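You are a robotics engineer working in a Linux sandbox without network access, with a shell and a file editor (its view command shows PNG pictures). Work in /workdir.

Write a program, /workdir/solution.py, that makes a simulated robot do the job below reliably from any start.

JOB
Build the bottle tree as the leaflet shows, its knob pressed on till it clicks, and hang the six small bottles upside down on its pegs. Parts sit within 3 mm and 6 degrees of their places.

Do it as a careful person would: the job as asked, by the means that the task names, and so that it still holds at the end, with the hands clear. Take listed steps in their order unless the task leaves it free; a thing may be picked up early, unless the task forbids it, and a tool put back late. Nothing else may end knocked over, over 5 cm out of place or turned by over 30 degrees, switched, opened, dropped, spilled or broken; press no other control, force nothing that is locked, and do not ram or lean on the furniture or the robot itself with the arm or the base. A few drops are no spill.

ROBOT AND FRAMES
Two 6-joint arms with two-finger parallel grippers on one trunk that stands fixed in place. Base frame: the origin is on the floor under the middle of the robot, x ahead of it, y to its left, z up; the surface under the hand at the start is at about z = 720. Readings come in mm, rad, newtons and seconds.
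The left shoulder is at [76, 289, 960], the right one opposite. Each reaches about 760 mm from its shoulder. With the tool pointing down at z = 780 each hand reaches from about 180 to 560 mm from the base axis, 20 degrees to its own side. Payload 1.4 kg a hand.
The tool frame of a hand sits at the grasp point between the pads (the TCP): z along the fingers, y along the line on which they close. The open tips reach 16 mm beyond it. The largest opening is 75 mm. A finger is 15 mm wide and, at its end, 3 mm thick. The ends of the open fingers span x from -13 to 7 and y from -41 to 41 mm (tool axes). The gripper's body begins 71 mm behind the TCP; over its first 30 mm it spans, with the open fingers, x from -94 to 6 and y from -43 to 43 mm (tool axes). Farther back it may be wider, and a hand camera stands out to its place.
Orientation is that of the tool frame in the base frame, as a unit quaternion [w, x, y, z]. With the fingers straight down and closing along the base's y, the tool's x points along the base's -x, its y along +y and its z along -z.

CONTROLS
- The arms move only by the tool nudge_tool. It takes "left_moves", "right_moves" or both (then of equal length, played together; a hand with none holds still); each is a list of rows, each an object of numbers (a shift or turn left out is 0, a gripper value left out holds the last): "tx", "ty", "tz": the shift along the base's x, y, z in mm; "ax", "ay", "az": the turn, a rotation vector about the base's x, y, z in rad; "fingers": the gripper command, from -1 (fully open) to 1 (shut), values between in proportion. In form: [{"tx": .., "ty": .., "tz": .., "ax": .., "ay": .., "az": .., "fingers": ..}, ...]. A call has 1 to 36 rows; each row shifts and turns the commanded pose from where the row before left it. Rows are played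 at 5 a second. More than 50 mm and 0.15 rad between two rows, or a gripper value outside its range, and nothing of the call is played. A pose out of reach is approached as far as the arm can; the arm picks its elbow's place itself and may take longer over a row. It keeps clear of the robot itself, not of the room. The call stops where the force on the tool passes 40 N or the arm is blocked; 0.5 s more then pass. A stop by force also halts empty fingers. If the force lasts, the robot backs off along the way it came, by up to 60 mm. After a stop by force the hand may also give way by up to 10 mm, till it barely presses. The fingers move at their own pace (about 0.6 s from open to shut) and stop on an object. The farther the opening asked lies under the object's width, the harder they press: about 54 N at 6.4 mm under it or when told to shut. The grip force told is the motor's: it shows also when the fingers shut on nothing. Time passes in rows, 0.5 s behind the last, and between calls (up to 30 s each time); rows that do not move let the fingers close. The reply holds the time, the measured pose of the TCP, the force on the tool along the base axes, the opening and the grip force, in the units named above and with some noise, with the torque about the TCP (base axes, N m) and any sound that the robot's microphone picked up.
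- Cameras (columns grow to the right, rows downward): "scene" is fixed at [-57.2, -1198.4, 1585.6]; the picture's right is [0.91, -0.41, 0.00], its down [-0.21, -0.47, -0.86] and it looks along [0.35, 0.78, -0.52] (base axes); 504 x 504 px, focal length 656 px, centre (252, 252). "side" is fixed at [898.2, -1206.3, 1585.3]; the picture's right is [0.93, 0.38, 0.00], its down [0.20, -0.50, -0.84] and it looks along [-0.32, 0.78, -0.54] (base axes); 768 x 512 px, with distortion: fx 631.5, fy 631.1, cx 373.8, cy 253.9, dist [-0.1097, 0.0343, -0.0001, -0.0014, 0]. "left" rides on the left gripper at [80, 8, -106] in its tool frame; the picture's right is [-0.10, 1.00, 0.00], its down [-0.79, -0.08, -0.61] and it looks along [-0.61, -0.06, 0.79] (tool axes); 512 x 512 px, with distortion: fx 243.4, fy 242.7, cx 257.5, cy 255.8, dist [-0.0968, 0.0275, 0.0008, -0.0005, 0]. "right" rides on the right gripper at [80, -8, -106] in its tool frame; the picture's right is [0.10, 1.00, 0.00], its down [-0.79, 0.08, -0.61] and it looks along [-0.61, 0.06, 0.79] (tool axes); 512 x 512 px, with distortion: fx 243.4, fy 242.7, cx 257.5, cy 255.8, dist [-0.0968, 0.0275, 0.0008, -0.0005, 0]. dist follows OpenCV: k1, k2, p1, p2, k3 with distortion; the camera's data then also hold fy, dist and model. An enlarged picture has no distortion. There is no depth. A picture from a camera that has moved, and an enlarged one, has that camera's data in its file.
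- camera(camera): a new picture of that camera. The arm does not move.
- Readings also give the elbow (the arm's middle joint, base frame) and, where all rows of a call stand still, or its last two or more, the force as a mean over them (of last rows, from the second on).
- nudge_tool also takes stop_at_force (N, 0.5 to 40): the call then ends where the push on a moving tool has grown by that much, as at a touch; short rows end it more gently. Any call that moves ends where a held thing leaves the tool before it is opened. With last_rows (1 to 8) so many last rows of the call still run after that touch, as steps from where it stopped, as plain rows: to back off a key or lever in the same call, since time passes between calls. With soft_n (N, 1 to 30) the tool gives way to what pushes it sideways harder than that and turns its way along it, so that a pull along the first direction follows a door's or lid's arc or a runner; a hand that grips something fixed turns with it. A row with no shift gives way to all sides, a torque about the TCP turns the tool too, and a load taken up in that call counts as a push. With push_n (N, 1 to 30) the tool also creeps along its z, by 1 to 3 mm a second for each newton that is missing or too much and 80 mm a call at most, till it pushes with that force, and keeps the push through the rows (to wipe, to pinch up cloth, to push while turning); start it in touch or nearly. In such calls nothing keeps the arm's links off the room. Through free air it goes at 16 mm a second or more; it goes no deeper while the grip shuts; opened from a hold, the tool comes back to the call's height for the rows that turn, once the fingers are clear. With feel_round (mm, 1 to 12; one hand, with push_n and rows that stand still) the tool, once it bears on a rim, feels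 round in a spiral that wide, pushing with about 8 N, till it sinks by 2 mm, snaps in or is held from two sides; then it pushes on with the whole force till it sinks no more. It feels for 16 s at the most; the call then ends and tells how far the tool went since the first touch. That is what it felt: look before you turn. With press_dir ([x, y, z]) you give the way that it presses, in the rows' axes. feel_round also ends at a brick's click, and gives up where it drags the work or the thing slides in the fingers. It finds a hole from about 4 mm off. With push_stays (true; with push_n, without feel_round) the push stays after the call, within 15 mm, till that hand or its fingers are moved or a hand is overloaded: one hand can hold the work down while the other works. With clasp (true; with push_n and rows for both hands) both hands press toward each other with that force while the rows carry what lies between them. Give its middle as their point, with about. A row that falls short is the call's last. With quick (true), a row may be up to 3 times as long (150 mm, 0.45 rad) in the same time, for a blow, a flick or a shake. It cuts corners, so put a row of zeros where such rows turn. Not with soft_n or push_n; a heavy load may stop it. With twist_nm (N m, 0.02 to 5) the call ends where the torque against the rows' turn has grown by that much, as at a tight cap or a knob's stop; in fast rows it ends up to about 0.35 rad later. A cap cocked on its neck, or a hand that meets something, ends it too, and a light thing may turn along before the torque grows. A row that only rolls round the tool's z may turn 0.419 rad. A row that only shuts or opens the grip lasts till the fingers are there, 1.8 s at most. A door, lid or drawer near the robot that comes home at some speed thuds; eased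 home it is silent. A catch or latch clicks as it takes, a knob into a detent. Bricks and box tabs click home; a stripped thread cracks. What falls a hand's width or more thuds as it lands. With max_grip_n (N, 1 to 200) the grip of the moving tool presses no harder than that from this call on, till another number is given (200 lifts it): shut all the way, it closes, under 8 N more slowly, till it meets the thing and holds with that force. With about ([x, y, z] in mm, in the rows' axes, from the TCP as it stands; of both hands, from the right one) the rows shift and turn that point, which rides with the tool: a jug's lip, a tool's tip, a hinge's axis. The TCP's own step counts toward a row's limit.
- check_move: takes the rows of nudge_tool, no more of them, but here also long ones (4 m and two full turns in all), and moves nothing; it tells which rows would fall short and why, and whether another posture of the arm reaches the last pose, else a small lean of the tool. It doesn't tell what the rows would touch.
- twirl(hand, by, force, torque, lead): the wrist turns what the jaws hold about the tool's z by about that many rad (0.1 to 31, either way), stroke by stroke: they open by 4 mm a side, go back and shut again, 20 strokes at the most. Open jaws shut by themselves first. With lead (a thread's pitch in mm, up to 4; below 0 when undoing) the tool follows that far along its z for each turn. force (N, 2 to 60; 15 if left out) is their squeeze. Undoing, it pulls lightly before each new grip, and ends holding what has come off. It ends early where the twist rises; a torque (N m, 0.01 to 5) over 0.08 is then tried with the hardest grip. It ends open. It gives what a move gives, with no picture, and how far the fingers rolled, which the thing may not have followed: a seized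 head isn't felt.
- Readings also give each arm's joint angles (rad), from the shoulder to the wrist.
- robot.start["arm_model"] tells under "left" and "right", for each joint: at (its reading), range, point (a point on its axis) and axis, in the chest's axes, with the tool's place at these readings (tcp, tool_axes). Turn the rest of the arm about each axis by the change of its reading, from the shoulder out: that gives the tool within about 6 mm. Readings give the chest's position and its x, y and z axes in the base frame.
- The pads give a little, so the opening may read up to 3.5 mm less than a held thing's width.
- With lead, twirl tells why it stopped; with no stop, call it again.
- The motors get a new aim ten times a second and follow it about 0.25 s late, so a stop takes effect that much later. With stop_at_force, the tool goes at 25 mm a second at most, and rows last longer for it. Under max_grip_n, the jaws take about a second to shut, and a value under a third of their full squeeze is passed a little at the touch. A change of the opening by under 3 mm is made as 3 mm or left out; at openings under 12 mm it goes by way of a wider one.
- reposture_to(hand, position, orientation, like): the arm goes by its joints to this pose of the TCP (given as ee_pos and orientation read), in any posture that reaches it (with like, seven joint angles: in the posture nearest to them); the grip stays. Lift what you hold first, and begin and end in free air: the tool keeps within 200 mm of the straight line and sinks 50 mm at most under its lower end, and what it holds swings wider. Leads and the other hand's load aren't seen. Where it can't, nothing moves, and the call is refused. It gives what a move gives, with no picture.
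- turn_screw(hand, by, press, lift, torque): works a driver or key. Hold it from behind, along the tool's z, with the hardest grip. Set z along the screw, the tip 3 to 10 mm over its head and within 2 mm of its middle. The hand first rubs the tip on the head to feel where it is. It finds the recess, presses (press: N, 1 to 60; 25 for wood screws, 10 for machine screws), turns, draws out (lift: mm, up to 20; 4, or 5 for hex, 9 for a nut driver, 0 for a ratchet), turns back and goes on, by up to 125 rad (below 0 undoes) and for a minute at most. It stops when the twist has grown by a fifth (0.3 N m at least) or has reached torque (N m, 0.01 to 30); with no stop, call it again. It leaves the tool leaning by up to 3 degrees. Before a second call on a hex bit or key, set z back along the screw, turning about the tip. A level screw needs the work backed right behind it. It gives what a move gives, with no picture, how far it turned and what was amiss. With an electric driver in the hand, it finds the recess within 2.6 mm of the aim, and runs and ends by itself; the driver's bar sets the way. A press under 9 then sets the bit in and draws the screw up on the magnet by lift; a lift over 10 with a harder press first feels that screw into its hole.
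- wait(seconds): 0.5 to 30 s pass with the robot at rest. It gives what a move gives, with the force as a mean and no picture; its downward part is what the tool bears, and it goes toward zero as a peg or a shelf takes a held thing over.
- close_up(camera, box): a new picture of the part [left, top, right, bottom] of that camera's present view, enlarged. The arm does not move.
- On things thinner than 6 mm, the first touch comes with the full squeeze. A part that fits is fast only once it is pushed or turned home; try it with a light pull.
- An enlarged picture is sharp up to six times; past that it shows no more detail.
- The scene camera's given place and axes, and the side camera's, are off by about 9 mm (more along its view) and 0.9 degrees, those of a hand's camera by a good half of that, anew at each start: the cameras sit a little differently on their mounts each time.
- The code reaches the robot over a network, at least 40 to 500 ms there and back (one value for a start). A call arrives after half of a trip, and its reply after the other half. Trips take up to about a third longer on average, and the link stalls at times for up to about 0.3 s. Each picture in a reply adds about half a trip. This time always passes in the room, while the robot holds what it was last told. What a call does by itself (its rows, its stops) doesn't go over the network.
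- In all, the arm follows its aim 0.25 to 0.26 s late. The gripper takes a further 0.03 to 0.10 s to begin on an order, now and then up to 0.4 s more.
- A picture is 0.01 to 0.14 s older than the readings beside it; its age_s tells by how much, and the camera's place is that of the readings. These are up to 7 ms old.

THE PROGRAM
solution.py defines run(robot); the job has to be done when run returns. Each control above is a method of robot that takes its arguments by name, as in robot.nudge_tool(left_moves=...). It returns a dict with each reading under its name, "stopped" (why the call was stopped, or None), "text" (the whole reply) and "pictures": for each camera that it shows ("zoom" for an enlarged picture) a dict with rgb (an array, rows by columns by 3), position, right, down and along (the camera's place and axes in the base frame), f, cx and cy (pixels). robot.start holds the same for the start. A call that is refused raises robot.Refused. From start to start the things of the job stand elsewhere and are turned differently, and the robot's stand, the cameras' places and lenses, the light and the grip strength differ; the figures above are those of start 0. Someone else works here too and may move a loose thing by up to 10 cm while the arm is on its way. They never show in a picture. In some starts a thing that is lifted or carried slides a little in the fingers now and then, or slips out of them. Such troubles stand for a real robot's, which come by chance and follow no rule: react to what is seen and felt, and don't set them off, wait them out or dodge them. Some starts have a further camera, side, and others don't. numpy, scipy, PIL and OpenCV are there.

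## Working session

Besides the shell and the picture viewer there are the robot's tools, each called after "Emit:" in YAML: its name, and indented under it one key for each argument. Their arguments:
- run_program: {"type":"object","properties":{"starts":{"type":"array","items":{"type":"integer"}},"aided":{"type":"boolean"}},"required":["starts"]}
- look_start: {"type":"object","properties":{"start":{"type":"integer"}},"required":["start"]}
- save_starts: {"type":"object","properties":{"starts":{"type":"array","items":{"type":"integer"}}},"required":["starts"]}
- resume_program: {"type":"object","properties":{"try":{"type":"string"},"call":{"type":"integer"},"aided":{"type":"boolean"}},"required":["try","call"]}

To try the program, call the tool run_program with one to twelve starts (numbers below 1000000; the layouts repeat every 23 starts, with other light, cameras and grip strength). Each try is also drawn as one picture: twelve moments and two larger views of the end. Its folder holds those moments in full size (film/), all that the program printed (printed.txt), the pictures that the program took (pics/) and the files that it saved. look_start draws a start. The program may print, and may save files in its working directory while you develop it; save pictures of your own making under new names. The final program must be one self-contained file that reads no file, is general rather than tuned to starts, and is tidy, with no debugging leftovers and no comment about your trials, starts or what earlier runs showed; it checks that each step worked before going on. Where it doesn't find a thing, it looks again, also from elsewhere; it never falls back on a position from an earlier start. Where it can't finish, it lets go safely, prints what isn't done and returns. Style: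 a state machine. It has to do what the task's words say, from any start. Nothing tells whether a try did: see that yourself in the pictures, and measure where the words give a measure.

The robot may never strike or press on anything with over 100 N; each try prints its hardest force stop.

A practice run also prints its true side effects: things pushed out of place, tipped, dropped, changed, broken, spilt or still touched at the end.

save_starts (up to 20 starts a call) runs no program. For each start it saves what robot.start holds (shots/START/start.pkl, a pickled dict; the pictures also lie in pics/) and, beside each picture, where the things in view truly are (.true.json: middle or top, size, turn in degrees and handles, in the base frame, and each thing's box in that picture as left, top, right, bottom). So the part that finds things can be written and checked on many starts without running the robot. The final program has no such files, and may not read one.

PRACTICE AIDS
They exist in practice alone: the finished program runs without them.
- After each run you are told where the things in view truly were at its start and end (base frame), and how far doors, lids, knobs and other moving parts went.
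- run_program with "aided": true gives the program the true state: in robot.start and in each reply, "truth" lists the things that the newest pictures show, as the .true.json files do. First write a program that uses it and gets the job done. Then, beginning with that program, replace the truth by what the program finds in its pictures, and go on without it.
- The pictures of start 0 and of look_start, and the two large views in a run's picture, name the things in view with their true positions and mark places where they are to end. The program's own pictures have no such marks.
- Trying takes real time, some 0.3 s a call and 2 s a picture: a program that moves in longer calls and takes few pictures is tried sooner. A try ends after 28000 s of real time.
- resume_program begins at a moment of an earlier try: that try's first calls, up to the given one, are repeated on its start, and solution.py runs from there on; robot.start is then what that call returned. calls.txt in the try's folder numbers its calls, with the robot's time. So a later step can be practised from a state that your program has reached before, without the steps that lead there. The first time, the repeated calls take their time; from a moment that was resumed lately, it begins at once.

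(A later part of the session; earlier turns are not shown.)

```bash
cd /workdir && cat src/5_eyes.py src/6_arms.py
```

```text
HAND_CAMERA_DOUBT = spread(2.5, 2.5, 6.5, 0.007, 0.007, 0.005)
FIXED_CAMERA_DOUBT = spread(5, 5, 12, 0.012, 0.012, 0.01)
GOOD_FIT, POOR_FIT, NO_FIT = 0.7, 0.45, 0.3


def table_doubt(shape, T, across, yaw):
    """Doubt about a thing that rests on the table at T, in its own frame."""
    upright = T[2, 2] > 0.99
    give = (0.2, 0.001) if upright else (2.0, 0.04)
    to_body = adjoint(pose(T[:3, :3].T, shape.middle * (0, 0, 1)))
    turn = yaw if shape.period or not upright else 0.001
    return to_body @ spread(across, across, give[0], give[1], give[1], turn) @ to_body.T


class Eyes:
    """Takes pictures and keeps the belief in line with them."""

    def __init__(self, robot, arms):
        self.robot, self.arms, self.belief = robot, arms, arms.belief
        self.cameras, self.mounts, self.wide = {}, {}, {}
        for name, picture in robot.start['pictures'].items():
            if name in SIDE:
                self.mounts[name] = inverse(read_pose(name, robot.start)) @ picture_pose(picture)
                self.cameras[name] = self.belief.add(None, self.mounts[name], HAND_CAMERA_DOUBT, name)
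            else:
                self.cameras[name] = self.belief.add(None, picture_pose(picture), FIXED_CAMERA_DOUBT)
            self.wide[name] = View(name, picture, arms.postures())
        self.fixed = [name for name in self.cameras if name not in SIDE]

    def view_of(self, name, picture):
        postures = self.arms.postures()
        if name in SIDE:
            q = joints_for(name, picture_pose(picture) @ inverse(self.mounts[name]))[0]
            postures[name] = replace(postures[name], q=q)
        return View(name, picture, postures, self.wide[name].grey)

    def picture(self, name):
        return self.view_of(name, self.robot.camera(camera=name)['pictures'][name])

    def close_up(self, name, points, margin):
        """An enlarged picture of the points and so many mm around them; None if they are not in view."""
        wide = self.wide[name]
        seen = carry(inverse(self.belief.pose(self.cameras[name])), np.atleast_2d(points))
        seen = seen[wide.shows(seen)]
        if not len(seen):
            return None
        pixels = wide.pixels(seen)
        half = np.ptp(pixels, axis=0).max() / 2 + margin * wide.focal[0] / norm(seen).min()
        half = np.clip(half, wide.size[1] / 12, wide.size[1] / 2 - 2)
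        middle = np.clip((pixels.min(0) + pixels.max(0)) / 2, half + 1, wide.size - half - 1)
        box = [int(edge) for edge in np.r_[middle - half, middle + half]]
        return self.view_of(name, self.robot.close_up(camera=name, box=box)['pictures']['zoom'])

    def blockers(self, view, without=None):
        belief = self.belief
        found = [(body.shape, belief.pose(body)) for body in belief.things() if body is not without]
        for hand, tool in belief.tools.items():
            half = view.postures[hand].opening / 2
            found += [(FINGERS[side], tool @ shift(y=side * half)) for side in (-1, 1)] + [(PALM, tool)]
            camera = PALM_BALLS[PALM_BALLS[:, 0] > (200 if hand == view.camera else 0)]
            found.append((Balls(arm_balls(hand, belief.joints[hand], camera)), HERE))
        back = inverse(belief.pose(self.cameras[view.camera]))
        return [(shape, back @ T) for shape, T in found]

    def match_body(self, view, body, extra=0):
        self.belief.visit(view.postures)
        camera = self.cameras[view.camera]
        return match(view, body.shape, self.belief.relation(camera, body)[0],
                     self.belief.doubt(camera, body) + extra, self.blockers(view, body))

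    def take_in(self, view, body, fit):
        self.belief.fuse(self.cameras[view.camera], body, fit.T, fit.information, fit.pull)

    def match_fingers(self, view):
        """The open fingers in a hand's own picture tell how its camera sits."""
        camera = self.cameras[view.camera]
        fit = match(view, OPEN_FINGERS, inverse(camera.local), self.belief.doubt(camera, view.camera), [])
        if fit and fit.quality > GOOD_FIT:
            self.belief.fuse(camera, view.camera, fit.T, fit.information, fit.pull)

    def wander(self, body):
        """How a thing may have moved a little without the robot's knowing."""
        if body.parent is None:
            return table_doubt(body.shape, body.local, 9, 0.08)
        to_middle = adjoint(shift(*body.shape.middle))
        return to_middle @ spread(4, 4, 8, 0.07, 0.07, 0.07 if body.shape.period else 0.001) @ to_middle.T

    def observe(self, view, bodies, restless=()):
        """Corrects the belief by a picture; tells for each body that is in view whether it was there.

        A restless body that does not fit where it is believed to be is sought around that place.
        """
        result = {}
        for body in bodies if view else ():
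            fit = self.match_body(view, body)
            if fit is None:
                continue
            if body in restless and (fit.quality < 0.85 or fit.surprise > 16):
                moved = self.match_body(view, body, self.wander(body))
                if moved and moved.quality > POOR_FIT + 0.15 and (
                        moved.quality - fit.quality + 0.006 * (fit.surprise - moved.surprise) > 0.12):
                    self.belief.loosen(body, self.wander(body))
                    fit = moved
            if fit.quality > POOR_FIT and fit.surprise < 45:
                self.take_in(view, body, fit)
                body.misses = 0
            elif fit.weight > 25 and (fit.quality < NO_FIT or body.shape is not PEG):
                body.misses += 1
            result[body] = fit
        self.arms.report()
        return result

    def look(self, camera, *restless):
        """A whole picture, in which the loose things and these may have moved."""
        things = self.belief.things()
        return self.observe(self.picture(camera), things,
                            [*restless, *(body for body in things if body.parent is None)])

    def look_closely(self, camera, points, margin, bodies, restless=()):
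        return self.observe(self.close_up(camera, points, margin), bodies, restless)

    def unexplained(self, view):
        """The view's pose, and a mask of its pixels that show neither the robot nor a known thing."""
        self.belief.visit(view.postures)
        columns, rows = view.size // 4
        pixels = (np.mgrid[:rows, :columns].reshape(2, -1).T[:, ::-1] + 0.5) * view.size / (columns, rows) - 0.5
        free = ~hidden(5000 * view.rays(pixels), self.blockers(view)).reshape(rows, columns)
        free = cv2.resize(free.astype(np.float32), tuple(int(side) for side in view.size))
        return view, self.belief.pose(self.cameras[view.camera]), cv2.erode(free, np.ones((3, 3)))

    def is_free(self, shape, T):
        others = [carry_solids(self.belief.pose(body), body.shape.solids) for body in self.belief.things()]
        core = carry(T, shape.solids[:, :3])
        return not others or distances(core, np.vstack(others)).min() > 0.7 * shape.solids[:, 6].min()

    def best_yaw(self, shape, fits):
        """The turn about z that explains the fitted views best."""
        yaws = np.arange(-shape.period / 2, shape.period / 2, 5 * DEG)
        scores = np.zeros(len(yaws))
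        for view, fit, blockers in fits:
            outlines = [Outline(view, shape, fit.T @ spin(2, yaw), blockers) for yaw in yaws]
            scores += [line.count and line.scores(np.zeros((1, 6)), 1)[0] * fit.weight for line in outlines]
        return yaws[scores.argmax()]

    def fits(self, body, views):
        return [(view, fit, self.blockers(view, body)) for view in views if (fit := self.match_body(view, body))]

    @staticmethod
    def agreement(fits):
        """Quality and colour of the fits in several views, taken together."""
        weights = np.array([min(fit.weight, 60) for _, fit, _ in fits] + [8])
        return weights @ ([(fit.quality, fit.colour) for _, fit, _ in fits] + [(0, 0)]) / weights.sum()

    def confirm(self, body, views):
        """Whether the views show a thing where it is believed to be."""
        for view in views:
            self.observe(view, [body], [body] if body.parent is None else ())
        quality, colour = self.agreement(self.fits(body, views))
        self.arms.report()
        return quality > (NO_FIT if body.shape is PEG else POOR_FIT) and colour > 0.3

    def find(self, body, views, rests=(HERE,)):
        """Seeks a thing all over the table, in what the views show besides the known things."""
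        belief, shape = self.belief, body.shape
        riders = [rider for rider in belief.riders(body) if rider is not body]
        before = body.parent, body.local, body.known
        for absent in (body, *riders):
            absent.known = False
        evidence = [self.unexplained(view) for view in views]
        places = sorted((place for rest in rests for place in scan(evidence, shape, rest)[:8]),
                        key=lambda place: -place[0])
        found = any(self.try_place(body, T, views) for _, T in places[:10])
        for rider in riders:
            rider.known = True
        if not found:
            body.parent, body.local, body.known = before
        elif riders:
            self.settle_turn(body, riders, views)
        self.arms.report()
        return found

    def try_place(self, body, T, views):
        shape = body.shape
        if not self.is_free(shape, T):
            return False
        doubt = table_doubt(shape, T, 12 if shape is FOOT else 5, 0.1)
        self.belief.put(body, None, T, doubt)
        fits = self.fits(body, views)
        quality, colour = self.agreement(fits)
        body.known = quality > 0.55 and colour > 0.4
        if body.known:
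            if shape in (FOOT, TIER) and T[2, 2] > 0.99:
                self.belief.put(body, None, T @ spin(2, self.best_yaw(shape, fits)), doubt)
            for view in views:
                self.observe(view, [body])
        return body.known

    def settle_turn(self, body, riders, views):
        """Of the turns in which a thing looks the same, takes the one that fits what it carries."""
        start, scores = body.local, {}
        for turn in np.arange(0, 2 * np.pi - 0.01, body.shape.period):
            body.local = start @ spin(2, turn)
            scores[turn] = sum(self.agreement(self.fits(rider, views))[0] for rider in riders)
        T = start @ spin(2, max(scores, key=scores.get))
        self.belief.put(body, None, T, table_doubt(body.shape, T, 3, 0.03))
        for view in views:
            self.observe(view, [body])
# ----------------------------------------------------------------------------------------- arms

class Setback(Exception):
    """A step did not go as planned."""


ROW_KEYS = ('tx', 'ty', 'tz', 'ax', 'ay', 'az')
ROW_LIMIT, ROWS_A_CALL = (49.0, 0.148), 36
BRISK, CAREFUL, SLOW = (42.0, 0.125), (18.0, 0.08), (7.0, 0.04)
STIFFNESS = np.array([80.0, 80.0, 80.0, 20.0, 10.0, 10.0])
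IDLE_BAND, FRICTION = np.array([0.008, 0.010, 0.010, 0.019, 0.017, 0.016]), 0.144
STEP_SCATTER = np.array([0.0025, 0.006, 0.007, 0.007, 0.004, 0.004])
BACKLASH, ASTRAY = 0.0023, 0.075
JOINT_SETS = (np.arange(64)[:, None] >> np.arange(6)) % 2


def tool_steps(hand, path):
    """Shift and turn of the tool, in the base's axes, between neighbours on a path of joint angles."""
    T = tool_pose(hand, path)
    turns = Rotation.from_matrix(T[1:, :3, :3] @ np.swapaxes(T[:-1, :3, :3], 1, 2)).as_rotvec()
    return np.hstack([np.diff(T[:, :3, 3], axis=0), turns])


def duration(steps, speed):
    return np.maximum(norm(steps[:, :3]) / speed[0], norm(steps[:, 3:]) / speed[1])


def paced(hand, corners, speed):
    """A point for each row along a path through the corners, easing in and out."""
    path = np.vstack([np.linspace(a, b, 12) for a, b in zip(corners, corners[1:])])
    rows = np.maximum(duration(tool_steps(hand, path), speed), np.abs(np.diff(path, axis=0)).max(1) / 0.16)
    along = np.r_[0, np.cumsum(rows + 1e-9)]
    count = np.arange(1, int(along[-1]) + 4)
    pace = np.cumsum(np.minimum(np.minimum(count, count[::-1]) / 2.5, 1))
    return np.column_stack([np.interp(pace / pace[-1] * along[-1], along, joint) for joint in path.T])


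class Arm:
    """One arm in the joint angles of its readings.

    A joint comes to rest short of its aim, by a droop and by a friction band against its way.
    Both are learned from the moves and added to the aims.
    """

    def __init__(self, arms, hand):
        self.arms, self.hand = arms, hand
        self.q = joints_for(hand, read_pose(hand, arms.reply))[0]
        self.aim, self.aim_known = self.q, False
        self.sense, self.droop, self.band = np.zeros(6), np.zeros(6), IDLE_BAND
        self.load = 0.0

    @property
    def opening(self):
        return self.arms.reply[self.hand + '_gripper_width']

    @property
    def grip(self):
        return self.arms.reply[self.hand + '_grip_force']

    def read(self):
        q = joints_for(self.hand, read_pose(self.hand, self.arms.reply))[0]
        self.sense = np.clip(self.sense + (q - self.q) / BACKLASH, -1, 1)
        self.q = q

    def push_aims(self, q, force, point):
        """What to add to the aims for a force in N at a point."""
        return np.r_[force, np.cross(point, force)] @ joint_steps(self.hand, q) / 1000 / STIFFNESS

    def aims_for(self, q, way):
        band = self.band + FRICTION * np.abs(gravity_torques(self.hand, q, self.load)) / STIFFNESS
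        lift = self.push_aims(q, 9.81 * self.load * UP, tool_pose(self.hand, q)[:3, 3])
        return q + self.droop + way * band + lift

    def play(self, aims, opening=None):
        """Sends the aims as rows; a stop raises a Setback."""
        rows = []
        for aim in np.clip(aims, JOINT_LOW, JOINT_HIGH):
            count = 1
            while duration(steps := tool_steps(self.hand, np.linspace(self.aim, aim, count + 1)), ROW_LIMIT).max() > 1:
                count += 1
            rows += [dict(zip(ROW_KEYS, map(float, step))) for step in steps]
            self.aim = aim
        if opening is not None:
            rows[0]['fingers'] = float(1 - 2 * opening / OPEN)
        self.aim_known = False
        for first in range(0, len(rows), ROWS_A_CALL):
            reply = self.arms.call('nudge_tool', **{self.hand + '_moves': rows[first:first + ROWS_A_CALL]})
            if reply['stopped']:
                raise Setback(f'the {self.hand} arm stopped: {reply["stopped"]}')
        self.aim_known = True

    def follow(self, path, opening=None, free=True, extra=0):
        """Moves through the points of a path, one a row; extra is added to their aims."""
        way = np.clip((path[min(2, len(path) - 1)] - self.q) / 0.001, -1, 1)
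        aims = [self.aims_for(self.q, 0.8 * way)]
        for before, q, more in zip([self.q, *path], path, np.broadcast_to(extra, np.shape(path))):
            way = np.clip(way + (q - before) / 0.001, -1, 1)
            aims.append(self.aims_for(q, way) + more)
        far = np.abs(path - self.q).max() > 0.05
        self.play(aims, opening)
        if free and np.abs(path[-1] - self.q).max() > ASTRAY:
            self.aim_known = False
            raise Setback(f'the {self.hand} arm did not get where it was sent')
        if free:
            short = np.clip(path[-1] - self.q, -0.02, 0.02) * (np.abs(way) == 1)
            self.droop = self.droop + 0.08 * short
            self.band = np.clip(self.band + 0.06 * short * way, 0.3 * IDLE_BAND, 2.5 * IDLE_BAND)
            if far:
                self.sense = np.where(np.abs(way) == 1, way, self.sense)
                self.arms.report()

    def relax(self):
        """Takes off whatever force the aims put on the work."""
        self.play(np.linspace(self.aim, self.aims_for(self.q, 0), 3)[1:])

    def set_fingers(self, opening):
        self.play([self.aim], opening)
        for _ in range(3):
            before = self.opening
            if abs(before - opening) < 2 or (before > opening and self.grip > 20):
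                break
            self.play([self.aim])
            if abs(self.opening - before) < 0.5:
                break

    def jump_to(self, q):
        """Goes to q by the robot's own motion, after which the aim is known again."""
        self.aim = np.clip(self.aims_for(q, 0), JOINT_LOW, JOINT_HIGH)
        T = tool_pose(self.hand, self.aim)
        x, y, z, w = map(float, Rotation.from_matrix(T[:3, :3]).as_quat())
        reply = self.arms.call('reposture_to', hand=self.hand, position=T[:3, 3].tolist(), orientation=[w, x, y, z])
        if reply['stopped']:
            raise Setback(f'the {self.hand} arm stopped: {reply["stopped"]}')
        self.aim_known = True


class Arms(dict):
    """Both arms, the last reply of the robot, and the belief that follows its readings."""

    def __init__(self, robot):
        super().__init__()
        self.robot, self.reply, self.heard = robot, robot.start, ''
        self.update({hand: Arm(self, hand) for hand in SIDE})
        self.belief = Belief(self.postures())

    def call(self, control, **arguments):
        try:
            self.reply = getattr(self.robot, control)(**arguments)
        except self.robot.Refused as refusal:
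            raise Setback(f'the robot refused a move: {refusal}') from refusal
        self.heard += str(self.reply.get('heard') or '')
        for arm in self.values():
            arm.read()
        self.report()
        return self.reply

    def postures(self):
        return {hand: Posture(arm.q, arm.sense, arm.opening, arm.load) for hand, arm in self.items()}

    def report(self):
        self.belief.visit(self.postures())


class Motion:
    """Moves the arms to true poses, as far as the belief knows them."""

    def __init__(self, arms, planner):
        self.arms, self.belief, self.planner = arms, arms.belief, planner

    def as_read(self, hand, path):
        arm, belief = self.arms[hand], self.belief
        sense, result = arm.sense, []
        for before, q in zip([belief.joints[hand], *path], path):
            sense = np.clip(sense + (q - before) / BACKLASH, -1, 1)
            result.append(q - belief.error_terms(hand, Posture(q, sense, 0, arm.load)) @ belief.errors[hand])
        return np.array(result)

    @staticmethod
    def joints(hand, poses):
        q, room = joints_for(hand, poses)
        if np.min(room) < 0:
            raise Setback(f'the {hand} hand cannot reach there')
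        return q

    def travel(self, hand, goal, opening=None):
        arm = self.arms[hand]
        corners = self.planner.way(hand, goal, max(arm.opening, opening or 0))
        arm.follow(self.as_read(hand, paced(hand, corners, BRISK)), opening)

    def park(self, hand):
        rest = self.planner.rest(hand)
        if np.abs(self.belief.joints[hand] - rest).max() > 0.1:
            self.travel(hand, rest)

    def sweep(self, hand, poses, speed, free=True):
        corners = np.vstack([self.belief.joints[hand], self.joints(hand, poses)])
        self.arms[hand].follow(self.as_read(hand, paced(hand, corners, speed)), free=free)

    def slide(self, hand, goal, speed, free=True):
        """Moves the tool to a pose in a straight line."""
        start = self.belief.pose(hand)
        step = step_of_pose(inverse(start) @ goal)
        self.sweep(hand, start @ pose_of_step(np.outer(np.linspace(0.2, 1, 5), step)), speed, free)

    def effects(self, hand, frame):
        """How each joint moves a frame that rides on the tool, as a small step in that frame."""
        return adjoint(inverse(self.belief.pose(hand) @ frame)) @ joint_steps(hand, self.belief.joints[hand])

    def trim(self, hand, goal, frame, weights, enough):
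        """Nudges a frame that rides on the tool onto a goal, with the joints that step most surely."""
        for attempt in range(6):
            error = weights * step_of_pose(inverse(self.belief.pose(hand) @ frame) @ goal)
            effects = weights[:, None] * self.effects(hand, frame)
            moves = (np.linalg.pinv(effects * JOINT_SETS[:, None], 1e-3) @ error) * JOINT_SETS
            misses = norm(error - moves @ effects.T) ** 2 + 0.5 * JOINT_SETS @ (STEP_SCATTER * norm(effects.T)) ** 2
            move = moves[(misses + 100 * norm(moves) ** 2).argmin()]
            if norm(error) < enough * (1 + 0.12 * attempt) or not move.any():
                break
            self.arms[hand].follow(self.as_read(hand, [self.belief.joints[hand] + move]))

    def press(self, hand, poses, frame, force):
        """Takes the tool through poses, one a row, while a frame on it bears on the work with a force."""
        arm = self.arms[hand]
        path = self.as_read(hand, self.joints(hand, poses))
        shares = ramp(np.arange(1, len(path) + 1), 0, 2 + norm(force) / 6)
        arm.follow(path, free=False, extra=[arm.push_aims(q, share * force, (tool_pose(hand, q) @ frame)[:3, 3])
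                                            for q, share in zip(path, shares)])
        arm.relax()
```

```bash
cd /workdir && cat src/7_planner.py
```

```text
# -------------------------------------------------------------------------------------- planning

@dataclass(eq=False)
class Hold:
    """A way to hold a part: the tool's pose in the part's frame, but for the part's symmetry."""
    grasp: np.ndarray
    width: float
    opening: float
    cost: float
    picks: bool = True
    fits: bool = True


def grasp_at(height, lean, ahead=0.0, roll=0.0):
    """The part's axis runs so far ahead of the TCP, lean degrees from the fingers toward the camera."""
    return shift(z=height) @ spin(2, roll * DEG) @ spin(1, -lean * DEG) @ shift(z=-ahead)


@dataclass(eq=False)
class Kind:
    """How a part is handled.

    tip: its frame that goes ahead, along -z; depth: how far it goes on; forces: the N that are
    tried for that in turn, and twist: how far it may be turned to and fro meanwhile.
    play: how far off it may sit across and along its seat, and by what tilt and turn.
    """
    shape: Shape
    tip: np.ndarray
    depth: float
    forces: tuple
    twist: float
    play: tuple
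    mass: float
    holds: list

    @property
    def spins(self):
        return spin(2, np.arange(0, 2 * np.pi - 0.01, self.shape.period or 15 * DEG))


FROM_ABOVE = ((-175, 0), (-160, 0), (-145, 0.3), (-130, 0.8), (-115, 2))
KINDS = {kind.shape: kind for kind in (
    Kind(TIER, HERE, 20, (5, 10, 17, 28), 1.5 * DEG, (0.25, 2, 0.006, 0.025), 0.08,
         [Hold(grasp_at(80, lean, 8, roll), 48, 63, cost)
          for lean, cost in FROM_ABOVE for roll in (-10, 0, 10, 50, 60, 70)]),
    Kind(KNOB, HERE, 12, (12, 22, 33), 0, (0.15, 1, 0.004, 0.001), 0.02,
         [Hold(grasp_at(28, lean, 3), 40, 64, cost) for lean, cost in FROM_ABOVE]),
    Kind(PEG, HERE, SOCKET_DEPTH, (5, 8, 11, 14, 18, 23, 28), 14 * DEG, (0.15, 6, 0.008, 0.001), 0.02,
         [Hold(grasp_at(90, lean), 15, 39, cost) for lean, cost in ((-150, 0), (-135, 0), (-120, 0.8))]),
    Kind(BOTTLE, shift(z=BOTTLE_LENGTH) @ FLIP, PEG_LENGTH - SOCKET_DEPTH, (3, 5), 5 * DEG, (1.5, 4, 0.06, 0.001), 0.12,
         [Hold(grasp_at(132, lean, ahead), 26, 52, cost, fits=False)
          for lean, ahead, cost in ((-150, 0, 0.3), (-135, 0, 0), (-120, 0, 0.3), (-105, 6, 1), (-95, 8, 2))]
         + [Hold(grasp_at(32, lean), 53, OPEN, cost, picks=False) for lean, cost in ((30, 0), (45, 0), (60, 0.8))]))}

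TURNING_HOLDS = [Hold(grasp_at(84, lean, 8, roll), 48, 61, cost) for lean, cost in (*FROM_ABOVE, (-138, 0.5))
                 for roll in range(0, 360, 60) for roll in (roll - 15, roll - 7, roll, roll + 7, roll + 15)]


@dataclass(eq=False)
class Seat:
    """A place on the tree: where the tip of its part ends, in the frame of the owner."""
    kind: Kind
    owner: Body
    frame: np.ndarray
    part: Body = None


@dataclass
class Pick:
    hand: str
    part: Body
    hold: Hold
    grasp: np.ndarray


@dataclass
class Fitting:
    """turn: by how much the tree has to be turned first; frame: the seat's, spun as the tip will be."""
    hand: str
    hold: Hold
    seat: Seat
    turn: float
    frame: np.ndarray


BACK_OFF, STAND_OFF, LIFT = 70.0, 30.0, 55.0
TRAVEL_MARGIN, LEAST_MARGIN = 28.0, 3.0
MAST = np.array([[10, 0, 1000, 0, 0, 1, 90, 0, 600]], float)
PLATFORM_FRONT, PLATFORM_TOP, LEAFLET_FRONT, LEAFLET_TOP = 135.0, 893.0, 735.0, 1060.0
RESTS = [(300, 330, 1020, -25, 60, 0), (270, 400, 1050, -30, 55, 0), (240, 540, 1060, -5, 45, 0)]
TREE_RADIUS, HANDY_COLUMN = 175.0, 520.0
NOTHING = (np.inf, None)


def stance(hand, x, y, z, yaw, pitch, roll):
    """Joint angles for a pose given for the left hand, in degrees, and mirrored for the right."""
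    side = SIDE[hand]
    return joints_for(hand, shift(x, side * y, z) @ spin(2, side * yaw * DEG) @ spin(1, pitch * DEG)
                      @ spin(0, side * roll * DEG) @ pose(TOOL[:3, :3]))[0]


def part_balls(shape):
    """Balls that about fill a part."""
    balls = []
    for x, y, z, *axis, radius, _, half in shape.solids:
        centre, axis = np.array([x, y, z]), np.array(axis)
        size = min(radius, half)
        balls += [(*centre + along * axis, size)
                  for along in np.linspace(size - half, half - size, int(2 * (half - size) / size) + 1)]
        if radius > 10:
            across = unit(np.cross(axis, (0.6, 0.8, 0)))
            balls += [(*centre + end * (half - 3) * axis
                       + (radius - 3) * (np.cos(angle) * across + np.sin(angle) * np.cross(axis, across)), 3)
                      for end in (-1, 1) for angle in np.arange(6) * 60 * DEG]
    return np.array(balls)


def ball_gaps(balls, others):
    return (norm(balls[..., None, :3] - others[..., None, :, :3]) - others[..., None, :, 3]).min(-1)


def least(options):
    return min(options, key=lambda option: option[0], default=NOTHING)


def cheapest(costs, clearance_of, tries=600):
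    """The total cost and index of the best candidate that keeps clear; narrow gaps cost extra."""
    best = NOTHING
    for flat in np.argsort(costs, axis=None)[:tries]:
        index = np.unravel_index(flat, costs.shape)
        if costs[index] + 0.1 >= best[0]:
            break
        gap = clearance_of(*index)
        if gap > LEAST_MARGIN:
            best = least([best, (costs[index] + 5 * np.exp(-gap / 6), index)])
    return best


class Planner:
    """Chooses grasps, turns of the tree and ways, in the true joint angles of the belief."""

    def __init__(self, belief, foot):
        self.belief, self.foot = belief, foot
        self.random = np.random.default_rng(0)

    def turned(self, angle):
        """The motion of the tree when it is turned about its column."""
        middle = pose(place=self.belief.pose(self.foot)[:3, 3])
        return middle @ spin(2, angle) @ inverse(middle)

    def nearer(self):
        """A small shift that brings a far tree toward the robot, as far as there is room for it."""
        column = self.belief.pose(self.foot)[:3, 3] + 15 * UP
        shifts = np.array([(x, y, 0) for x in range(0, -50, -8) for y in (0, -12, 12, -24, 24)], float)
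        room = distances(column + shifts, self.solids(*self.belief.riders(self.foot)))
        costs = (column[0] + shifts[:, 0] - HANDY_COLUMN).clip(0) + 0.3 * norm(shifts)
        return shifts[np.where(room >= min(room[0], TREE_RADIUS), costs, np.inf).argmin()]

    def solids(self, *without, motion=HERE):
        """All that is in the way, after a motion of the tree."""
        belief = self.belief
        return np.vstack([MAST] + [
            carry_solids((motion if belief.rides_on(body, self.foot) else HERE) @ belief.pose(body), body.shape.solids)
            for body in belief.things() if body not in without])

    def loaded_hand(self, hand, opening):
        part = self.belief.held(hand)
        return np.vstack([hand_balls(opening), *([carry_balls(part.local, part_balls(part.shape))] if part else [])])

    def rest(self, hand):
        """Where an idle arm waits: clear of all that the tree can sweep, and with a view of it."""
        sweep = np.array([[*carry(self.belief.pose(self.foot), 160 * UP), *UP, TREE_RADIUS, 0, 160]])
        for place in RESTS:
            q = stance(hand, *place)
            balls = arm_balls(hand, q, self.loaded_hand(hand, OPEN))
            if (distances(balls[:, :3], sweep) - balls[:, 3]).min() > 45:
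                break
        return q

    def resting_balls(self, hand):
        return arm_balls(hand, self.rest(hand), hand_balls(OPEN))

    @staticmethod
    def clearance(hand, q, tool_balls, solids, other_arm, far=LEAFLET_FRONT):
        """The narrowest gap around an arm; far is how far ahead it may reach, short of the leaflet."""
        balls = arm_balls(hand, q, tool_balls)
        x, z = balls[..., 0], balls[..., 2]
        links = balls.shape[-2] - len(tool_balls)
        gaps = np.minimum.reduce([distances(balls[..., :3], solids), z - TABLE,
                                  np.maximum(x - PLATFORM_FRONT, z - PLATFORM_TOP),
                                  np.maximum(far - x, z - LEAFLET_TOP) + TRAVEL_MARGIN,
                                  ball_gaps(balls, other_arm) - 6]) - balls[..., 3]
        gaps[..., :links] -= 10
        outer = balls[..., links:, :][..., tool_balls[:, 0] > 30, :]
        own = ball_gaps(outer, balls[..., :links - 3, :]) - outer[..., 3] + 15
        return np.minimum(gaps.min(-1), own.min(-1))

    def effort(self, hand, poses):
        """Joint angles for rows of tool poses, and how awkward the worst pose of each row is."""
        q, room = joints_for(hand, poses)
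        read = q - self.belief.errors[hand][:6]
        room = np.minimum(room, np.minimum(read - JOINT_LOW, JOINT_HIGH - read).min(-1))
        cost = 5 * np.exp(-room.clip(0) / 0.15) + 0.6 * q[..., 4] ** 2 + 0.15 * q[..., 5] ** 2
        return q, np.where(room > 0.07, cost, np.inf).max(-1)

    def pick(self, hand, parts, hold):
        """The best way for a hand to take one of the parts in this hold."""
        belief, spins = self.belief, KINDS[parts[0].shape].spins
        places = np.array([belief.pose(part) for part in parts])
        grasps = (places[:, None] @ spins @ hold.grasp)[:, :, None]
        q, costs = self.effort(hand, np.concatenate(
            [grasps @ shift(z=-BACK_OFF * np.array([1, 0.5, 0.2, 0])), shift(z=LIFT) @ grasps], 2))
        costs += hold.cost + norm(places[:, None, :2, 3] - belief.pose(self.foot)[:2, 3]) / 150
        solids, others = self.solids(), [self.solids(part) for part in parts]
        balls, other_arm = hand_balls(hold.opening), self.resting_balls(OTHER[hand])

        def gap(k, s):
            far = max(LEAFLET_FRONT, places[k, 0, 3] + 45)
            return min(self.clearance(hand, q[k, s, :4], balls, solids, other_arm, far).min(),
                       self.clearance(hand, q[k, s, 4], balls, others[k], other_arm, far))

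        cost, index = cheapest(costs, gap)
        return (cost, Pick(hand, parts[index[0]], hold, spins[index[1]] @ hold.grasp)) if index else NOTHING

    def elbow_room(self, part):
        """How far from the tree's column an arm can stay on its way to a part."""
        place, column = self.belief.pose(part)[:3, 3] * (1, 1, 0), self.belief.pose(self.foot)[:3, 3] * (1, 1, 0)
        return max(pass_by(shoulder * (1, 1, 0), place[None], column).item() for shoulder in SHOULDER.values())

    def picks(self, groups):
        """For the first group of parts that has any: the best pick of each hand and hold, cheapest first."""
        for parts in groups:
            found = [self.pick(hand, parts, hold) for hand in SIDE for hold in KINDS[parts[0].shape].holds if hold.picks]
            if least(found)[1]:
                return sorted((option for option in found if option[1]), key=lambda option: option[0])
        raise Setback(f'neither hand can take the {groups[0][0].shape.name}')

    def fitting(self, hand, hold, grasp, part, seats, turns):
        """The best way to set a part, held so, on one of the seats, after one of the turns."""
        kind = seats[0].kind
        frames = np.array([seat.frame @ kind.spins for seat in seats])
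        owners = np.array([self.belief.pose(seat.owner) for seat in seats])
        tips = self.turned(turns)[:, None, None] @ (owners[:, None] @ frames)
        tip_to_tool = inverse(kind.tip) @ grasp
        outs = shift(z=np.array([kind.depth + STAND_OFF, kind.depth, kind.depth / 2, 0, 0]))
        backs = shift(z=-BACK_OFF * np.array([0, 0, 0, 0, 1]))
        q, costs = self.effort(hand, tips[..., None, :, :] @ (outs @ tip_to_tool @ backs))
        costs += ((turns != 0) * (6 if part.parent in SIDE else 2.5) + 1.2 * np.abs(turns))[:, None, None]
        balls, other_arm = hand_balls(hold.opening), self.resting_balls(OTHER[hand])
        entry, eye = inverse(tip_to_tool)[:3, 3], np.array([80, 0, -106])
        sight = np.c_[eye + np.outer(np.linspace(0.2, 0.75, 8), entry - eye), np.full(8, -4)]
        solids = {}

        def gap(t, k, s):
            if t not in solids:
                solids[t] = self.solids(part, motion=self.turned(turns[t]))
            return min(self.clearance(hand, q[t, k, s], balls, solids[t], other_arm).min(),
                       self.clearance(hand, q[t, k, s, 1], np.vstack([balls, sight]), solids[t], other_arm))

        cost, index = cheapest(costs, gap)
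        return (cost, Fitting(hand, hold, seats[index[1]], turns[index[0]], frames[index[1:]])) if index else NOTHING

    def route(self, picks, seats, turns):
        """The easiest pick and fitting that go together, directly or by a hand-over, if there are any."""
        options = {}
        for cost, pick in picks:
            ways = [(pick.hand, pick.hold, pick.grasp)]
            if not pick.hold.fits:
                cost += 3
                ways = [(OTHER[pick.hand], hold, hold.grasp) for hold in seats[0].kind.holds if hold.fits]
            for hand, hold, grasp in ways:
                if (hand, hold) not in options and cost < least(options.values())[0]:
                    more, fitting = self.fitting(hand, hold, grasp, pick.part, seats, turns)
                    options[hand, hold] = cost + more + hold.cost, (pick, fitting)
        cost, plan = least(options.values())
        return plan if cost < np.inf else (picks[0][1], None)

    def turning(self, tier, angle):
        """The grasp on the tier that gets the tree farthest toward a turn, and the tree's motions in that."""
        holds, options = TURNING_HOLDS, []
        shares = np.array([1, 0.75, 0.5, 0.34, 0.2])
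        stages = np.outer(shares, np.linspace(0, 1, 6))
        motions = pose(place=stages[..., None] * self.nearer()) @ self.turned(stages * angle)
        grasps = np.array([hold.grasp for hold in holds])
        tools = motions[:, None] @ (self.belief.pose(tier) @ grasps)[:, None]
        tools = np.concatenate([tools, tools[:, :, [0, 0, 5, 5]] @ shift(z=-BACK_OFF * np.array([1, 0.5, 0.5, 1]))], 2)
        balls, solids = hand_balls(holds[0].opening), {}
        for hand in [hand for hand in SIDE if not self.belief.held(hand)]:
            other_arm = self.resting_balls(OTHER[hand])
            q, costs = self.effort(hand, tools)
            costs += np.array([hold.cost for hold in holds]) + 5 / shares[:, None]

            def gap(k, g):
                gaps = []
                for step, poses in ((0, [0, 6, 7]), (2, [2]), (3, [3]), (5, [5, 8, 9])):
                    if (k, step) not in solids:
                        solids[k, step] = self.solids(motion=motions[k, step])
                    gaps.append(self.clearance(hand, q[k, g, poses], balls, solids[k, step], other_arm).min())
                    if gaps[-1] < LEAST_MARGIN:
                        break
                return min(gaps)

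            cost, index = cheapest(costs, gap)
            if index:
                options.append((cost, (Pick(hand, tier, holds[index[1]], grasps[index[1]]), motions[index[0], 1:])))
        if not options:
            raise Setback('there is no way to turn the tree')
        return least(options)[1]

    def free_spot(self, part, opening, taker):
        """A pose on the table for a part in a hand, well clear of other things and handy for the taker."""
        hand, kind, count = part.parent, KINDS[part.shape], 500
        spots = shift(*self.random.uniform((370, -520), (560, 400), (count, 2)).T, TABLE)
        solids = self.solids(part)
        room = distances(spots[:, :3, 3] + 15 * UP, solids) - part.shape.solids[0, 6]
        spots, room = spots[room > 35], room[room > 35]
        places = spots[:, None] @ kind.spins
        tools = (places @ inverse(part.local))[:, :, None]
        q, costs = self.effort(hand, np.concatenate([tools, tools @ shift(z=-BACK_OFF), shift(z=LIFT) @ tools], 2))
        retaking = [self.effort(taker, (places @ hold.grasp)[:, :, None])[1].min(1) + hold.cost
                    for hold in kind.holds if hold.picks]
        apart = norm(spots[:, :3, 3] - self.belief.pose(self.foot)[:3, 3])
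        costs += (np.min(retaking, 0).clip(max=20) - room.clip(max=100) / 25 - apart.clip(max=300) / 50)[:, None]
        balls, other_arm = hand_balls(opening), self.resting_balls(OTHER[hand])
        index = cheapest(costs, lambda k, s: self.clearance(hand, q[k, s], balls, solids, other_arm).min())[1]
        if index is None:
            raise Setback(f'there is no room to put the {part.shape.name} down')
        return places[index]

    def meeting(self, part, wanted):
        """Joint angles for the hand that holds the part, and the pick by which the other takes it."""
        giver, kind, count = part.parent, KINDS[part.shape], 500
        taker, uniform = OTHER[giver], self.random.uniform
        places = (shift(*uniform((340, -250, 880), (540, 250, 1180), (count, 3)).T)
                  @ spin(2, SIDE[giver] * uniform(50, 150, count) * DEG) @ spin(1, uniform(20, 110, count) * DEG)
                  @ shift(*-part.shape.middle))
        held = places[:, None] @ kind.spins
        backs = shift(z=-BACK_OFF * np.array([0, 0.5, 1]))
        given, giving = self.effort(giver, (held @ inverse(part.local))[:, :, None] @ backs)
        taken, taking = self.effort(taker, (held @ wanted.grasp)[:, :, None] @ backs)
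        costs = (giving[:, :, None] + taking[:, None] + ((places[:, 2, 3] - TABLE) / 150 - places[:, 2, 2])[:, None, None])
        costs += (costs > costs.min((1, 2), keepdims=True) + 0.02) * 0.5
        solids, open_hand = self.solids(part), hand_balls(wanted.opening)
        loaded = self.loaded_hand(giver, OPEN)

        def gap(k, g, t):
            giving_arm = arm_balls(giver, given[k, g, 0], hand_balls(OPEN))
            taking_arm = arm_balls(taker, taken[k, t, 0], open_hand)
            return min(self.clearance(giver, given[k, g], loaded, solids, self.resting_balls(taker)).min() - 20,
                       self.clearance(taker, taken[k, t], open_hand, solids, self.resting_balls(giver) + 999).min() - 15,
                       self.clearance(taker, taken[k, t], open_hand, MAST, giving_arm).min(),
                       self.clearance(giver, given[k, g], hand_balls(OPEN), MAST, taking_arm).min())

        cost, index = cheapest(costs, gap)
        if index is None:
            raise Setback('there is no room to pass the part from hand to hand')
        return given[index[0], index[1], 0], Pick(taker, part, wanted, kind.spins[index[2] - index[1]] @ wanted.grasp)

    def other_arm(self, hand):
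        other = OTHER[hand]
        return arm_balls(other, self.belief.joints[other], hand_balls(self.belief.postures[other].opening))

    def allows(self, hand, poses, opening, margin):
        """Which of the tool poses a hand can take as things stand."""
        q, costs = self.effort(hand, poses[..., None, :, :])
        gaps = self.clearance(hand, q[..., 0, :], hand_balls(opening), self.solids(self.belief.held(hand)), self.other_arm(hand))
        return np.isfinite(costs) & (gaps > margin)

    def way(self, hand, goal, opening):
        """Corners of a path to the goal that keeps a margin wherever its ends allow one."""
        belief = self.belief
        balls, solids, other_arm = self.loaded_hand(hand, opening), self.solids(belief.held(hand)), self.other_arm(hand)
        ends = np.array([belief.joints[hand], goal])
        end_balls = arm_balls(hand, ends, balls)
        far = max(LEAFLET_FRONT, end_balls[..., 0].max() + 10)
        end_gaps = self.clearance(hand, ends, balls, solids, other_arm, far)
        marks = np.array([(0, 0, 0, 0), (88, 0, -117, 0), (-90, 0, -60, 0)], float)

        def apart(a, b):
            return norm(arm_balls(hand, a, marks)[..., :3] - arm_balls(hand, b, marks)[..., :3]).max(-1)

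        def is_clear(q, margin):
            needed = np.minimum(margin, (end_gaps - 2.5 + 0.12 * apart(q[:, None], ends)).min(1))
            return self.clearance(hand, q, balls, solids, other_arm, far) >= needed

        tools = tool_pose(hand, ends)[:, None]
        eased = np.concatenate([shift(z=np.array([50, 110, 190])) @ tools, tools @ shift(z=np.array([-50, -110])),
                                shift(x=np.array([-60, -120]), z=90) @ tools], 1).reshape(-1, 4, 4)
        nodes, blocked = ends, set()
        for margin in TRAVEL_MARGIN * np.array([1, 1, 1, 0.7, 0.5]):
            q, room = joints_for(hand, eased)
            nodes = np.vstack([nodes, q[(room > 0.08) & is_clear(q, margin)]])
            costs = apart(nodes[:, None], nodes) + 60 * norm(nodes[:, None] - nodes) + 25
            passed = set()
            for edge in blocked if margin == TRAVEL_MARGIN else ():
                costs[edge] = costs[edge[::-1]] = np.inf
            for _ in range(150):
                lengths, previous = dijkstra(costs, indices=1, return_predecessors=True)
                if np.isinf(lengths[0]):
                    break
                route = [0]
                while route[-1] != 1:
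                    route.append(previous[route[-1]])
                for edge in zip(route, route[1:]):
                    line = np.linspace(*nodes[list(edge)], int(costs[edge] / 18) + 2)
                    if edge not in passed and not is_clear(line, margin).all():
                        costs[edge] = costs[edge[::-1]] = np.inf
                        blocked.add(edge)
                        break
                    passed.add(edge)
                else:
                    return nodes[route]
            between = ends[0] + self.random.uniform(size=(30, 1)) * (ends[1] - ends[0])
            eased = (shift(*self.random.uniform((-120, -80, 0), (30, 80, 230), (30, 3)).T)
                     @ tool_pose(hand, between + self.random.normal(0, 0.15, (30, 6))))
        raise Setback(f'there is no free way for the {hand} arm')
```

```bash
cd /workdir && cat src/debug.py exp/r.py tools/build.py dev/replay.py; ls exp dev tools
```

```text
# ------------------------------------------------------------------------ development only
import os, pickle, time, traceback, sys
np.set_printoptions(precision=1, suppress=True, linewidth=200)
_G = globals()
_LOG = [None]
OVERLAYS = True
RESUME = None
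STOP_AT = None


def log(*a):
    if _LOG[0] is None:
        _LOG[0] = open('log.txt', 'w')
    print(*a, file=_LOG[0], flush=True)


def _named():
    names = {k: v for k, v in _G.items() if isinstance(v, (type, Shape))}
    for s, k in KINDS.items():
        names['kind:' + s.name] = k
    return names


def save_job(job, path):
    ids = {id(v): k for k, v in _named().items()}
    ids[id(job.arms.robot)] = 'robot'

    class P(pickle.Pickler):
        def persistent_id(self, o):
            return ids.get(id(o))
    with open(path, 'wb') as f:
        P(f, 4).dump(job)


def load_job(path, robot):
    names = {**_named(), 'robot': robot}

    class U(pickle.Unpickler):
        def persistent_load(self, k):
            return names[k]
    return U(open(path, 'rb')).load()


View.__getstate__ = lambda s: {**s.__dict__, 'cache': {}}
STANDARD = ('t:', 'left', 'right', 'chest', 'truth')


class Tap:
    def __init__(self, robot, first=0):
        self._r, self.start, self.Refused, self.n = robot, robot.start, robot.Refused, first
        self.replies, self.truth, self.last = {0: robot.start}, {}, robot.start

    def __getattr__(self, name):
        f = getattr(self._r, name)

        def call(**kw):
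            self.n += 1
            try:
                reply = f(**kw)
            except self.Refused as e:
                log(f'  #{self.n} {name} REFUSED {e}')
                self.replies[self.n] = ('refused', str(e))
                raise
            self.replies[self.n] = {**reply, 'call': (name, kw), 'pictures': {
                k: {a: b for a, b in p.items() if a != 'rgb'} for k, p in reply.get('pictures', {}).items()}}
            if 'left_ee_pos' in reply:
                self.last = reply
                hands = [h for h in SIDE if h + '_moves' in kw or kw.get('hand') == h] or list(SIDE)
                extra = [l[:170] for l in reply['text'].split('\n') if l.strip() and not l.startswith(STANDARD)]
                log(f'  #{self.n} t{reply["t"]:.0f} {name[:5]}', *[
                    f'{h[0]}{len(kw.get(h + "_moves", ()))} p{np.array(reply[h + "_ee_pos"])} F{np.array(reply[h + "_wrist_force"])}'
                    f' w{reply[h + "_gripper_width"]} g{reply[h + "_grip_force"]}' for h in hands], *extra)
            elif reply.get('truth'):
                self.truth = reply['truth']
            return reply
        return call


def overlay(eyes, view, k=1.0, bodies=None):
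    B = eyes.belief
    B.visit(view.postures)
    im = cv2.resize(np.ascontiguousarray(view.rgb[..., ::-1]), None, fx=k, fy=k, interpolation=cv2.INTER_CUBIC)
    for b in bodies or B.things():
        o = Outline(view, b.shape, B.relation(eyes.cameras[view.camera], b)[0], eyes.blockers(view, b))
        for p, pl in zip(o.pixels, o.plain):
            cv2.circle(im, tuple(int(v) for v in ((p + .5) * k - .5) * 16), 11, (0, 255, 255) if pl else (255, 255, 0), -1, cv2.LINE_AA, 4)
    return im


def label(B, b):
    return b.shape.name.split()[-1][:4] + str([x for x in B.bodies if x.shape is b.shape].index(b))


TRUE_NAMES = {'bottle tree foot': FOOT, 'upper tier': TIER, 'top knob': KNOB, 'peg holder': HOLDER,
              'small sauce bottle': BOTTLE, 'draining peg': PEG}


def truth_error(tap, B, b):
    c = carry(B.pose(b), b.shape.middle * UP)
    near = [t for t in tap.truth or () if TRUE_NAMES.get(t['name']) is b.shape]
    if not near:
        return ''
    e = min((c - t['centre'] for t in near), key=norm)
    return 'e(%.0f,%.0f,%.0f)' % tuple(e)


def patch(cls, name):
    def deco(f):
        old = getattr(cls, name)
        setattr(cls, name, lambda *a, **k: f(old, *a, **k))
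    return deco


@patch(Eyes, 'observe')
def _observe(old, self, view, bodies, *a, **k):
    B = self.belief
    before = {b: B.pose(b) for b in bodies}
    result = old(self, view, bodies, *a, **k)
    if view is not None and len(bodies) > 1 or (view is not None and view.focal[0] > 700):
        n = self.robot.n
        log(f'  #{n} look {view.camera} f{view.focal[0]:.0f}', *[
            f'{label(B, b)}:q{f.quality:.2f}' + (f's{f.surprise:.0f}' if f.surprise > 8 else '')
            + (f'd{d:.0f}' if (d := norm(carry(B.pose(b), b.shape.middle) - carry(before[b], b.shape.middle))) > 1.5 else '')
            + (truth_error(self.robot, B, b) if b.parent in SIDE or b.shape is FOOT else '')
            for b, f in result.items()])
        if OVERLAYS:
            os.makedirs('ov', exist_ok=True)
            cv2.imwrite(f'ov/{n:03d}.jpg', overlay(self, view, bodies=bodies), [cv2.IMWRITE_JPEG_QUALITY, 92])
    return result


@patch(Eyes, 'find')
def _find(old, self, body, *a, **k):
    ok = old(self, body, *a, **k)
    T = self.belief.pose(body)
    log('  find', label(self.belief, body), ok, T[:3, 3], 'yaw %.0f up %.2f' % (yaw_of(T) / DEG, T[2, 2]))
    return ok


@patch(Motion, 'trim')
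def _trim(old, self, hand, goal, frame, *a, **k):
    def miss():
        return step_of_pose(inverse(goal) @ self.belief.pose(hand) @ frame) * [1, 1, 1, 1 / DEG, 1 / DEG, 1 / DEG]
    before = miss()
    result = old(self, hand, goal, frame, *a, **k)
    log('  trim', before, '->', miss())
    return result


@patch(Job, 'miss')
def _miss(old, self):
    m = old(self)
    text = str(m * [1, 1, 1, 1 / DEG, 1 / DEG, 1 / DEG])
    if text != _G.get('_last_miss'):
        effect = self.belief.doubt(self.fitting.seat.owner, self.part)
        to_tip = adjoint(inverse(self.fitting.seat.kind.tip))
        log('  miss', text, 'sd', np.sqrt(np.diag(to_tip @ effect @ to_tip.T))[:3])
    _G['_last_miss'] = text
    return m


@patch(Motion, 'press')
def _press(old, self, hand, poses, frame, force):
    log(f'  press F{norm(force):.1f} rows {len(poses)} twist {np.ptp(step_of_pose(inverse(poses[-1] @ frame) @ poses @ frame)[:, 5]) / DEG:.0f}')
    return old(self, hand, poses, frame, force)


@patch(Eyes, 'confirm')
def _confirm(old, self, body, views):
    ok = old(self, body, views)
    log('  confirm', label(self.belief, body), ok)
    return ok


@patch(Setback, '__init__')
def _setback(old, self, text):
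    old(self, text)
    log('  !! SETBACK', text)
    SETBACKS.append(text)


SETBACKS = []


def run(robot):
    tap, t0 = Tap(robot, RESUME[1] if RESUME else 0), time.process_time()
    if RESUME:
        job = load_job(f'/workdir/runs/{RESUME[0]}/snap/{RESUME[1]:03d}.pkl', tap)
        state = getattr(job, job.debug_state)
    else:
        job = Job(tap)
        state = job.begin
    os.makedirs('snap', exist_ok=True)
    names = []
    try:
        while state:
            job.debug_state = state.__name__
            if not os.path.exists(f'snap/{tap.n:03d}.pkl'):
                save_job(job, f'snap/{tap.n:03d}.pkl')
            what = ''
            if getattr(job, 'pick', None) and state.__name__ in ('fetch', 'approach'):
                what = f'{job.pick.hand} {label(job.belief, job.pick.part)}'
            log(f'== {state.__name__} @{tap.n} t{tap.last["t"]:.0f} cpu{time.process_time() - t0:.0f}', what)
            names.append(state.__name__)
            if STOP_AT and STOP_AT(job, names):
                break
            state = job.step(state) if hasattr(job, 'step') else state()
    except Exception:
        log(traceback.format_exc())
        print('ERROR', traceback.format_exc()[-400:])
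    finally:
        pickle.dump(tap.replies, open('replies.pkl', 'wb'))
        print(f'calls {tap.n} t {tap.last["t"]:.0f} cpu {time.process_time() - t0:.0f}', {n: names.count(n) for n in ('survey', 'turn', 'fetch', 'enter', 'regrip', 'put_down', 'check')},
              [text[:48] for text in SETBACKS[:8]])
RESUME = ('013_start6', 191)
_load = load_job
def load_job(path, robot):
    job = _load(path, robot)
    job.belief.loosen(job.tier, spread(0.25, 0.25, 1, 0.006, 0.006, 0.025))
    return job
import glob,sys
def source(debug=False,upto='9'):
    files=[f for f in sorted(glob.glob('/workdir/src/[0-9]_*.py')) if f.split('/')[-1][0]<=upto]
    s=''.join(open(f).read().rstrip('\n')+'\n\n\n' for f in files)
    if debug: s+=open('/workdir/src/debug.py').read()
    return s.rstrip('\n')+'\n'
if __name__=='__main__':
    s=source('debug' in sys.argv[1:])
    for extra in sys.argv[1:]:
        if extra.endswith('.py'): s+='\n\n'+open(extra).read()
    compile(s,'solution.py','exec');open('/workdir/solution.py','w').write(s);print(s.count('\n'),'lines')
import load
exec(compile(open('/workdir/src/debug.py').read(),'/workdir/src/debug.py','exec'),load.__dict__)
load.OVERLAYS=False
from load import *
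_LOG,_G=load._LOG,load._G
_LOG[0]=sys.stdout
def quiet(on=True): _LOG[0]=open(os.devnull,'w') if on else sys.stdout
class Done(Exception): pass
def replies(run):
    R=pickle.load(open(f'/workdir/runs/{run}/replies.pkl','rb'))
    files=[f for f in sorted(glob.glob(f'/workdir/runs/{run}/pics/*.png'),key=lambda f:int(os.path.basename(f).split('_')[0])) if not os.path.basename(f).startswith('000')]
    ns=[n for n in sorted(R) if n and isinstance(R[n],dict) and R[n]['pictures']]
    for n,f in zip(ns[::-1],files[::-1]): R[n]['file']=f
    return R
def raw(R,n): return cv2.imread(R[n]['file'])
def pic(R,n):
    (k,p),=R[n]['pictures'].items();return {**p,'rgb':raw(R,n)[...,::-1].copy()}
class Replay:
    class Refused(Exception): pass
    def __init__(s,run,n=0,until=10**6): s.R=replies(run);s.n=n;s.start=s.R[0];s.until=until;s.truth=None
    def __getattr__(s,name):
        def call(**kw):
            if s.n>=s.until or s.n+1 not in s.R: raise Done
            s.n+=1;r=s.R[s.n]
            if isinstance(r,tuple): raise s.Refused(r[1])
            if r['call'][0]!=name: print('diverged at',s.n,name,r['call'][0]);raise Done
            if r['pictures']: r={**r,'pictures':{k:pic(s.R,s.n) for k in r['pictures']}};s.truth=r.get('truth')
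            return r
        return call
def snaps(run): return sorted(int(os.path.basename(f)[:-4]) for f in glob.glob(f'/workdir/runs/{run}/snap/*.pkl'))
def job_at(run,n,go=True):
    """the job right before call n+1"""
    k=max(s for s in snaps(run) if s<=n);r=Replay(run,k,n);J=load_job(f'/workdir/runs/{run}/snap/{k:03d}.pkl',r)
    st=getattr(J,J.debug_state)
    try:
        while st and go and k<n: st=J.step(st) if hasattr(J,'step') else st()
    except Done: pass
    return J,r
dev:
cal1.py
cal2.py
cal3.py
cal4.py
cal5.py
cal6.py
col.py
collect.py
d_way.py
exp1.py
finger.py
grip.py
kin.py
load.py
moves.py
reach1.py
reach2.py
replay.py
resid.py
show.py
stiff.py
stiff2.py
stiff3.py
t_b.py
t_plan.py
t_survey.py
t_sync.py
t_up.py
tmp_a.py
vis0.py

exp:
e1.py
e2.py
e3.py
r.py

tools:
build.py
ins.py
mont.py
summ.py
```

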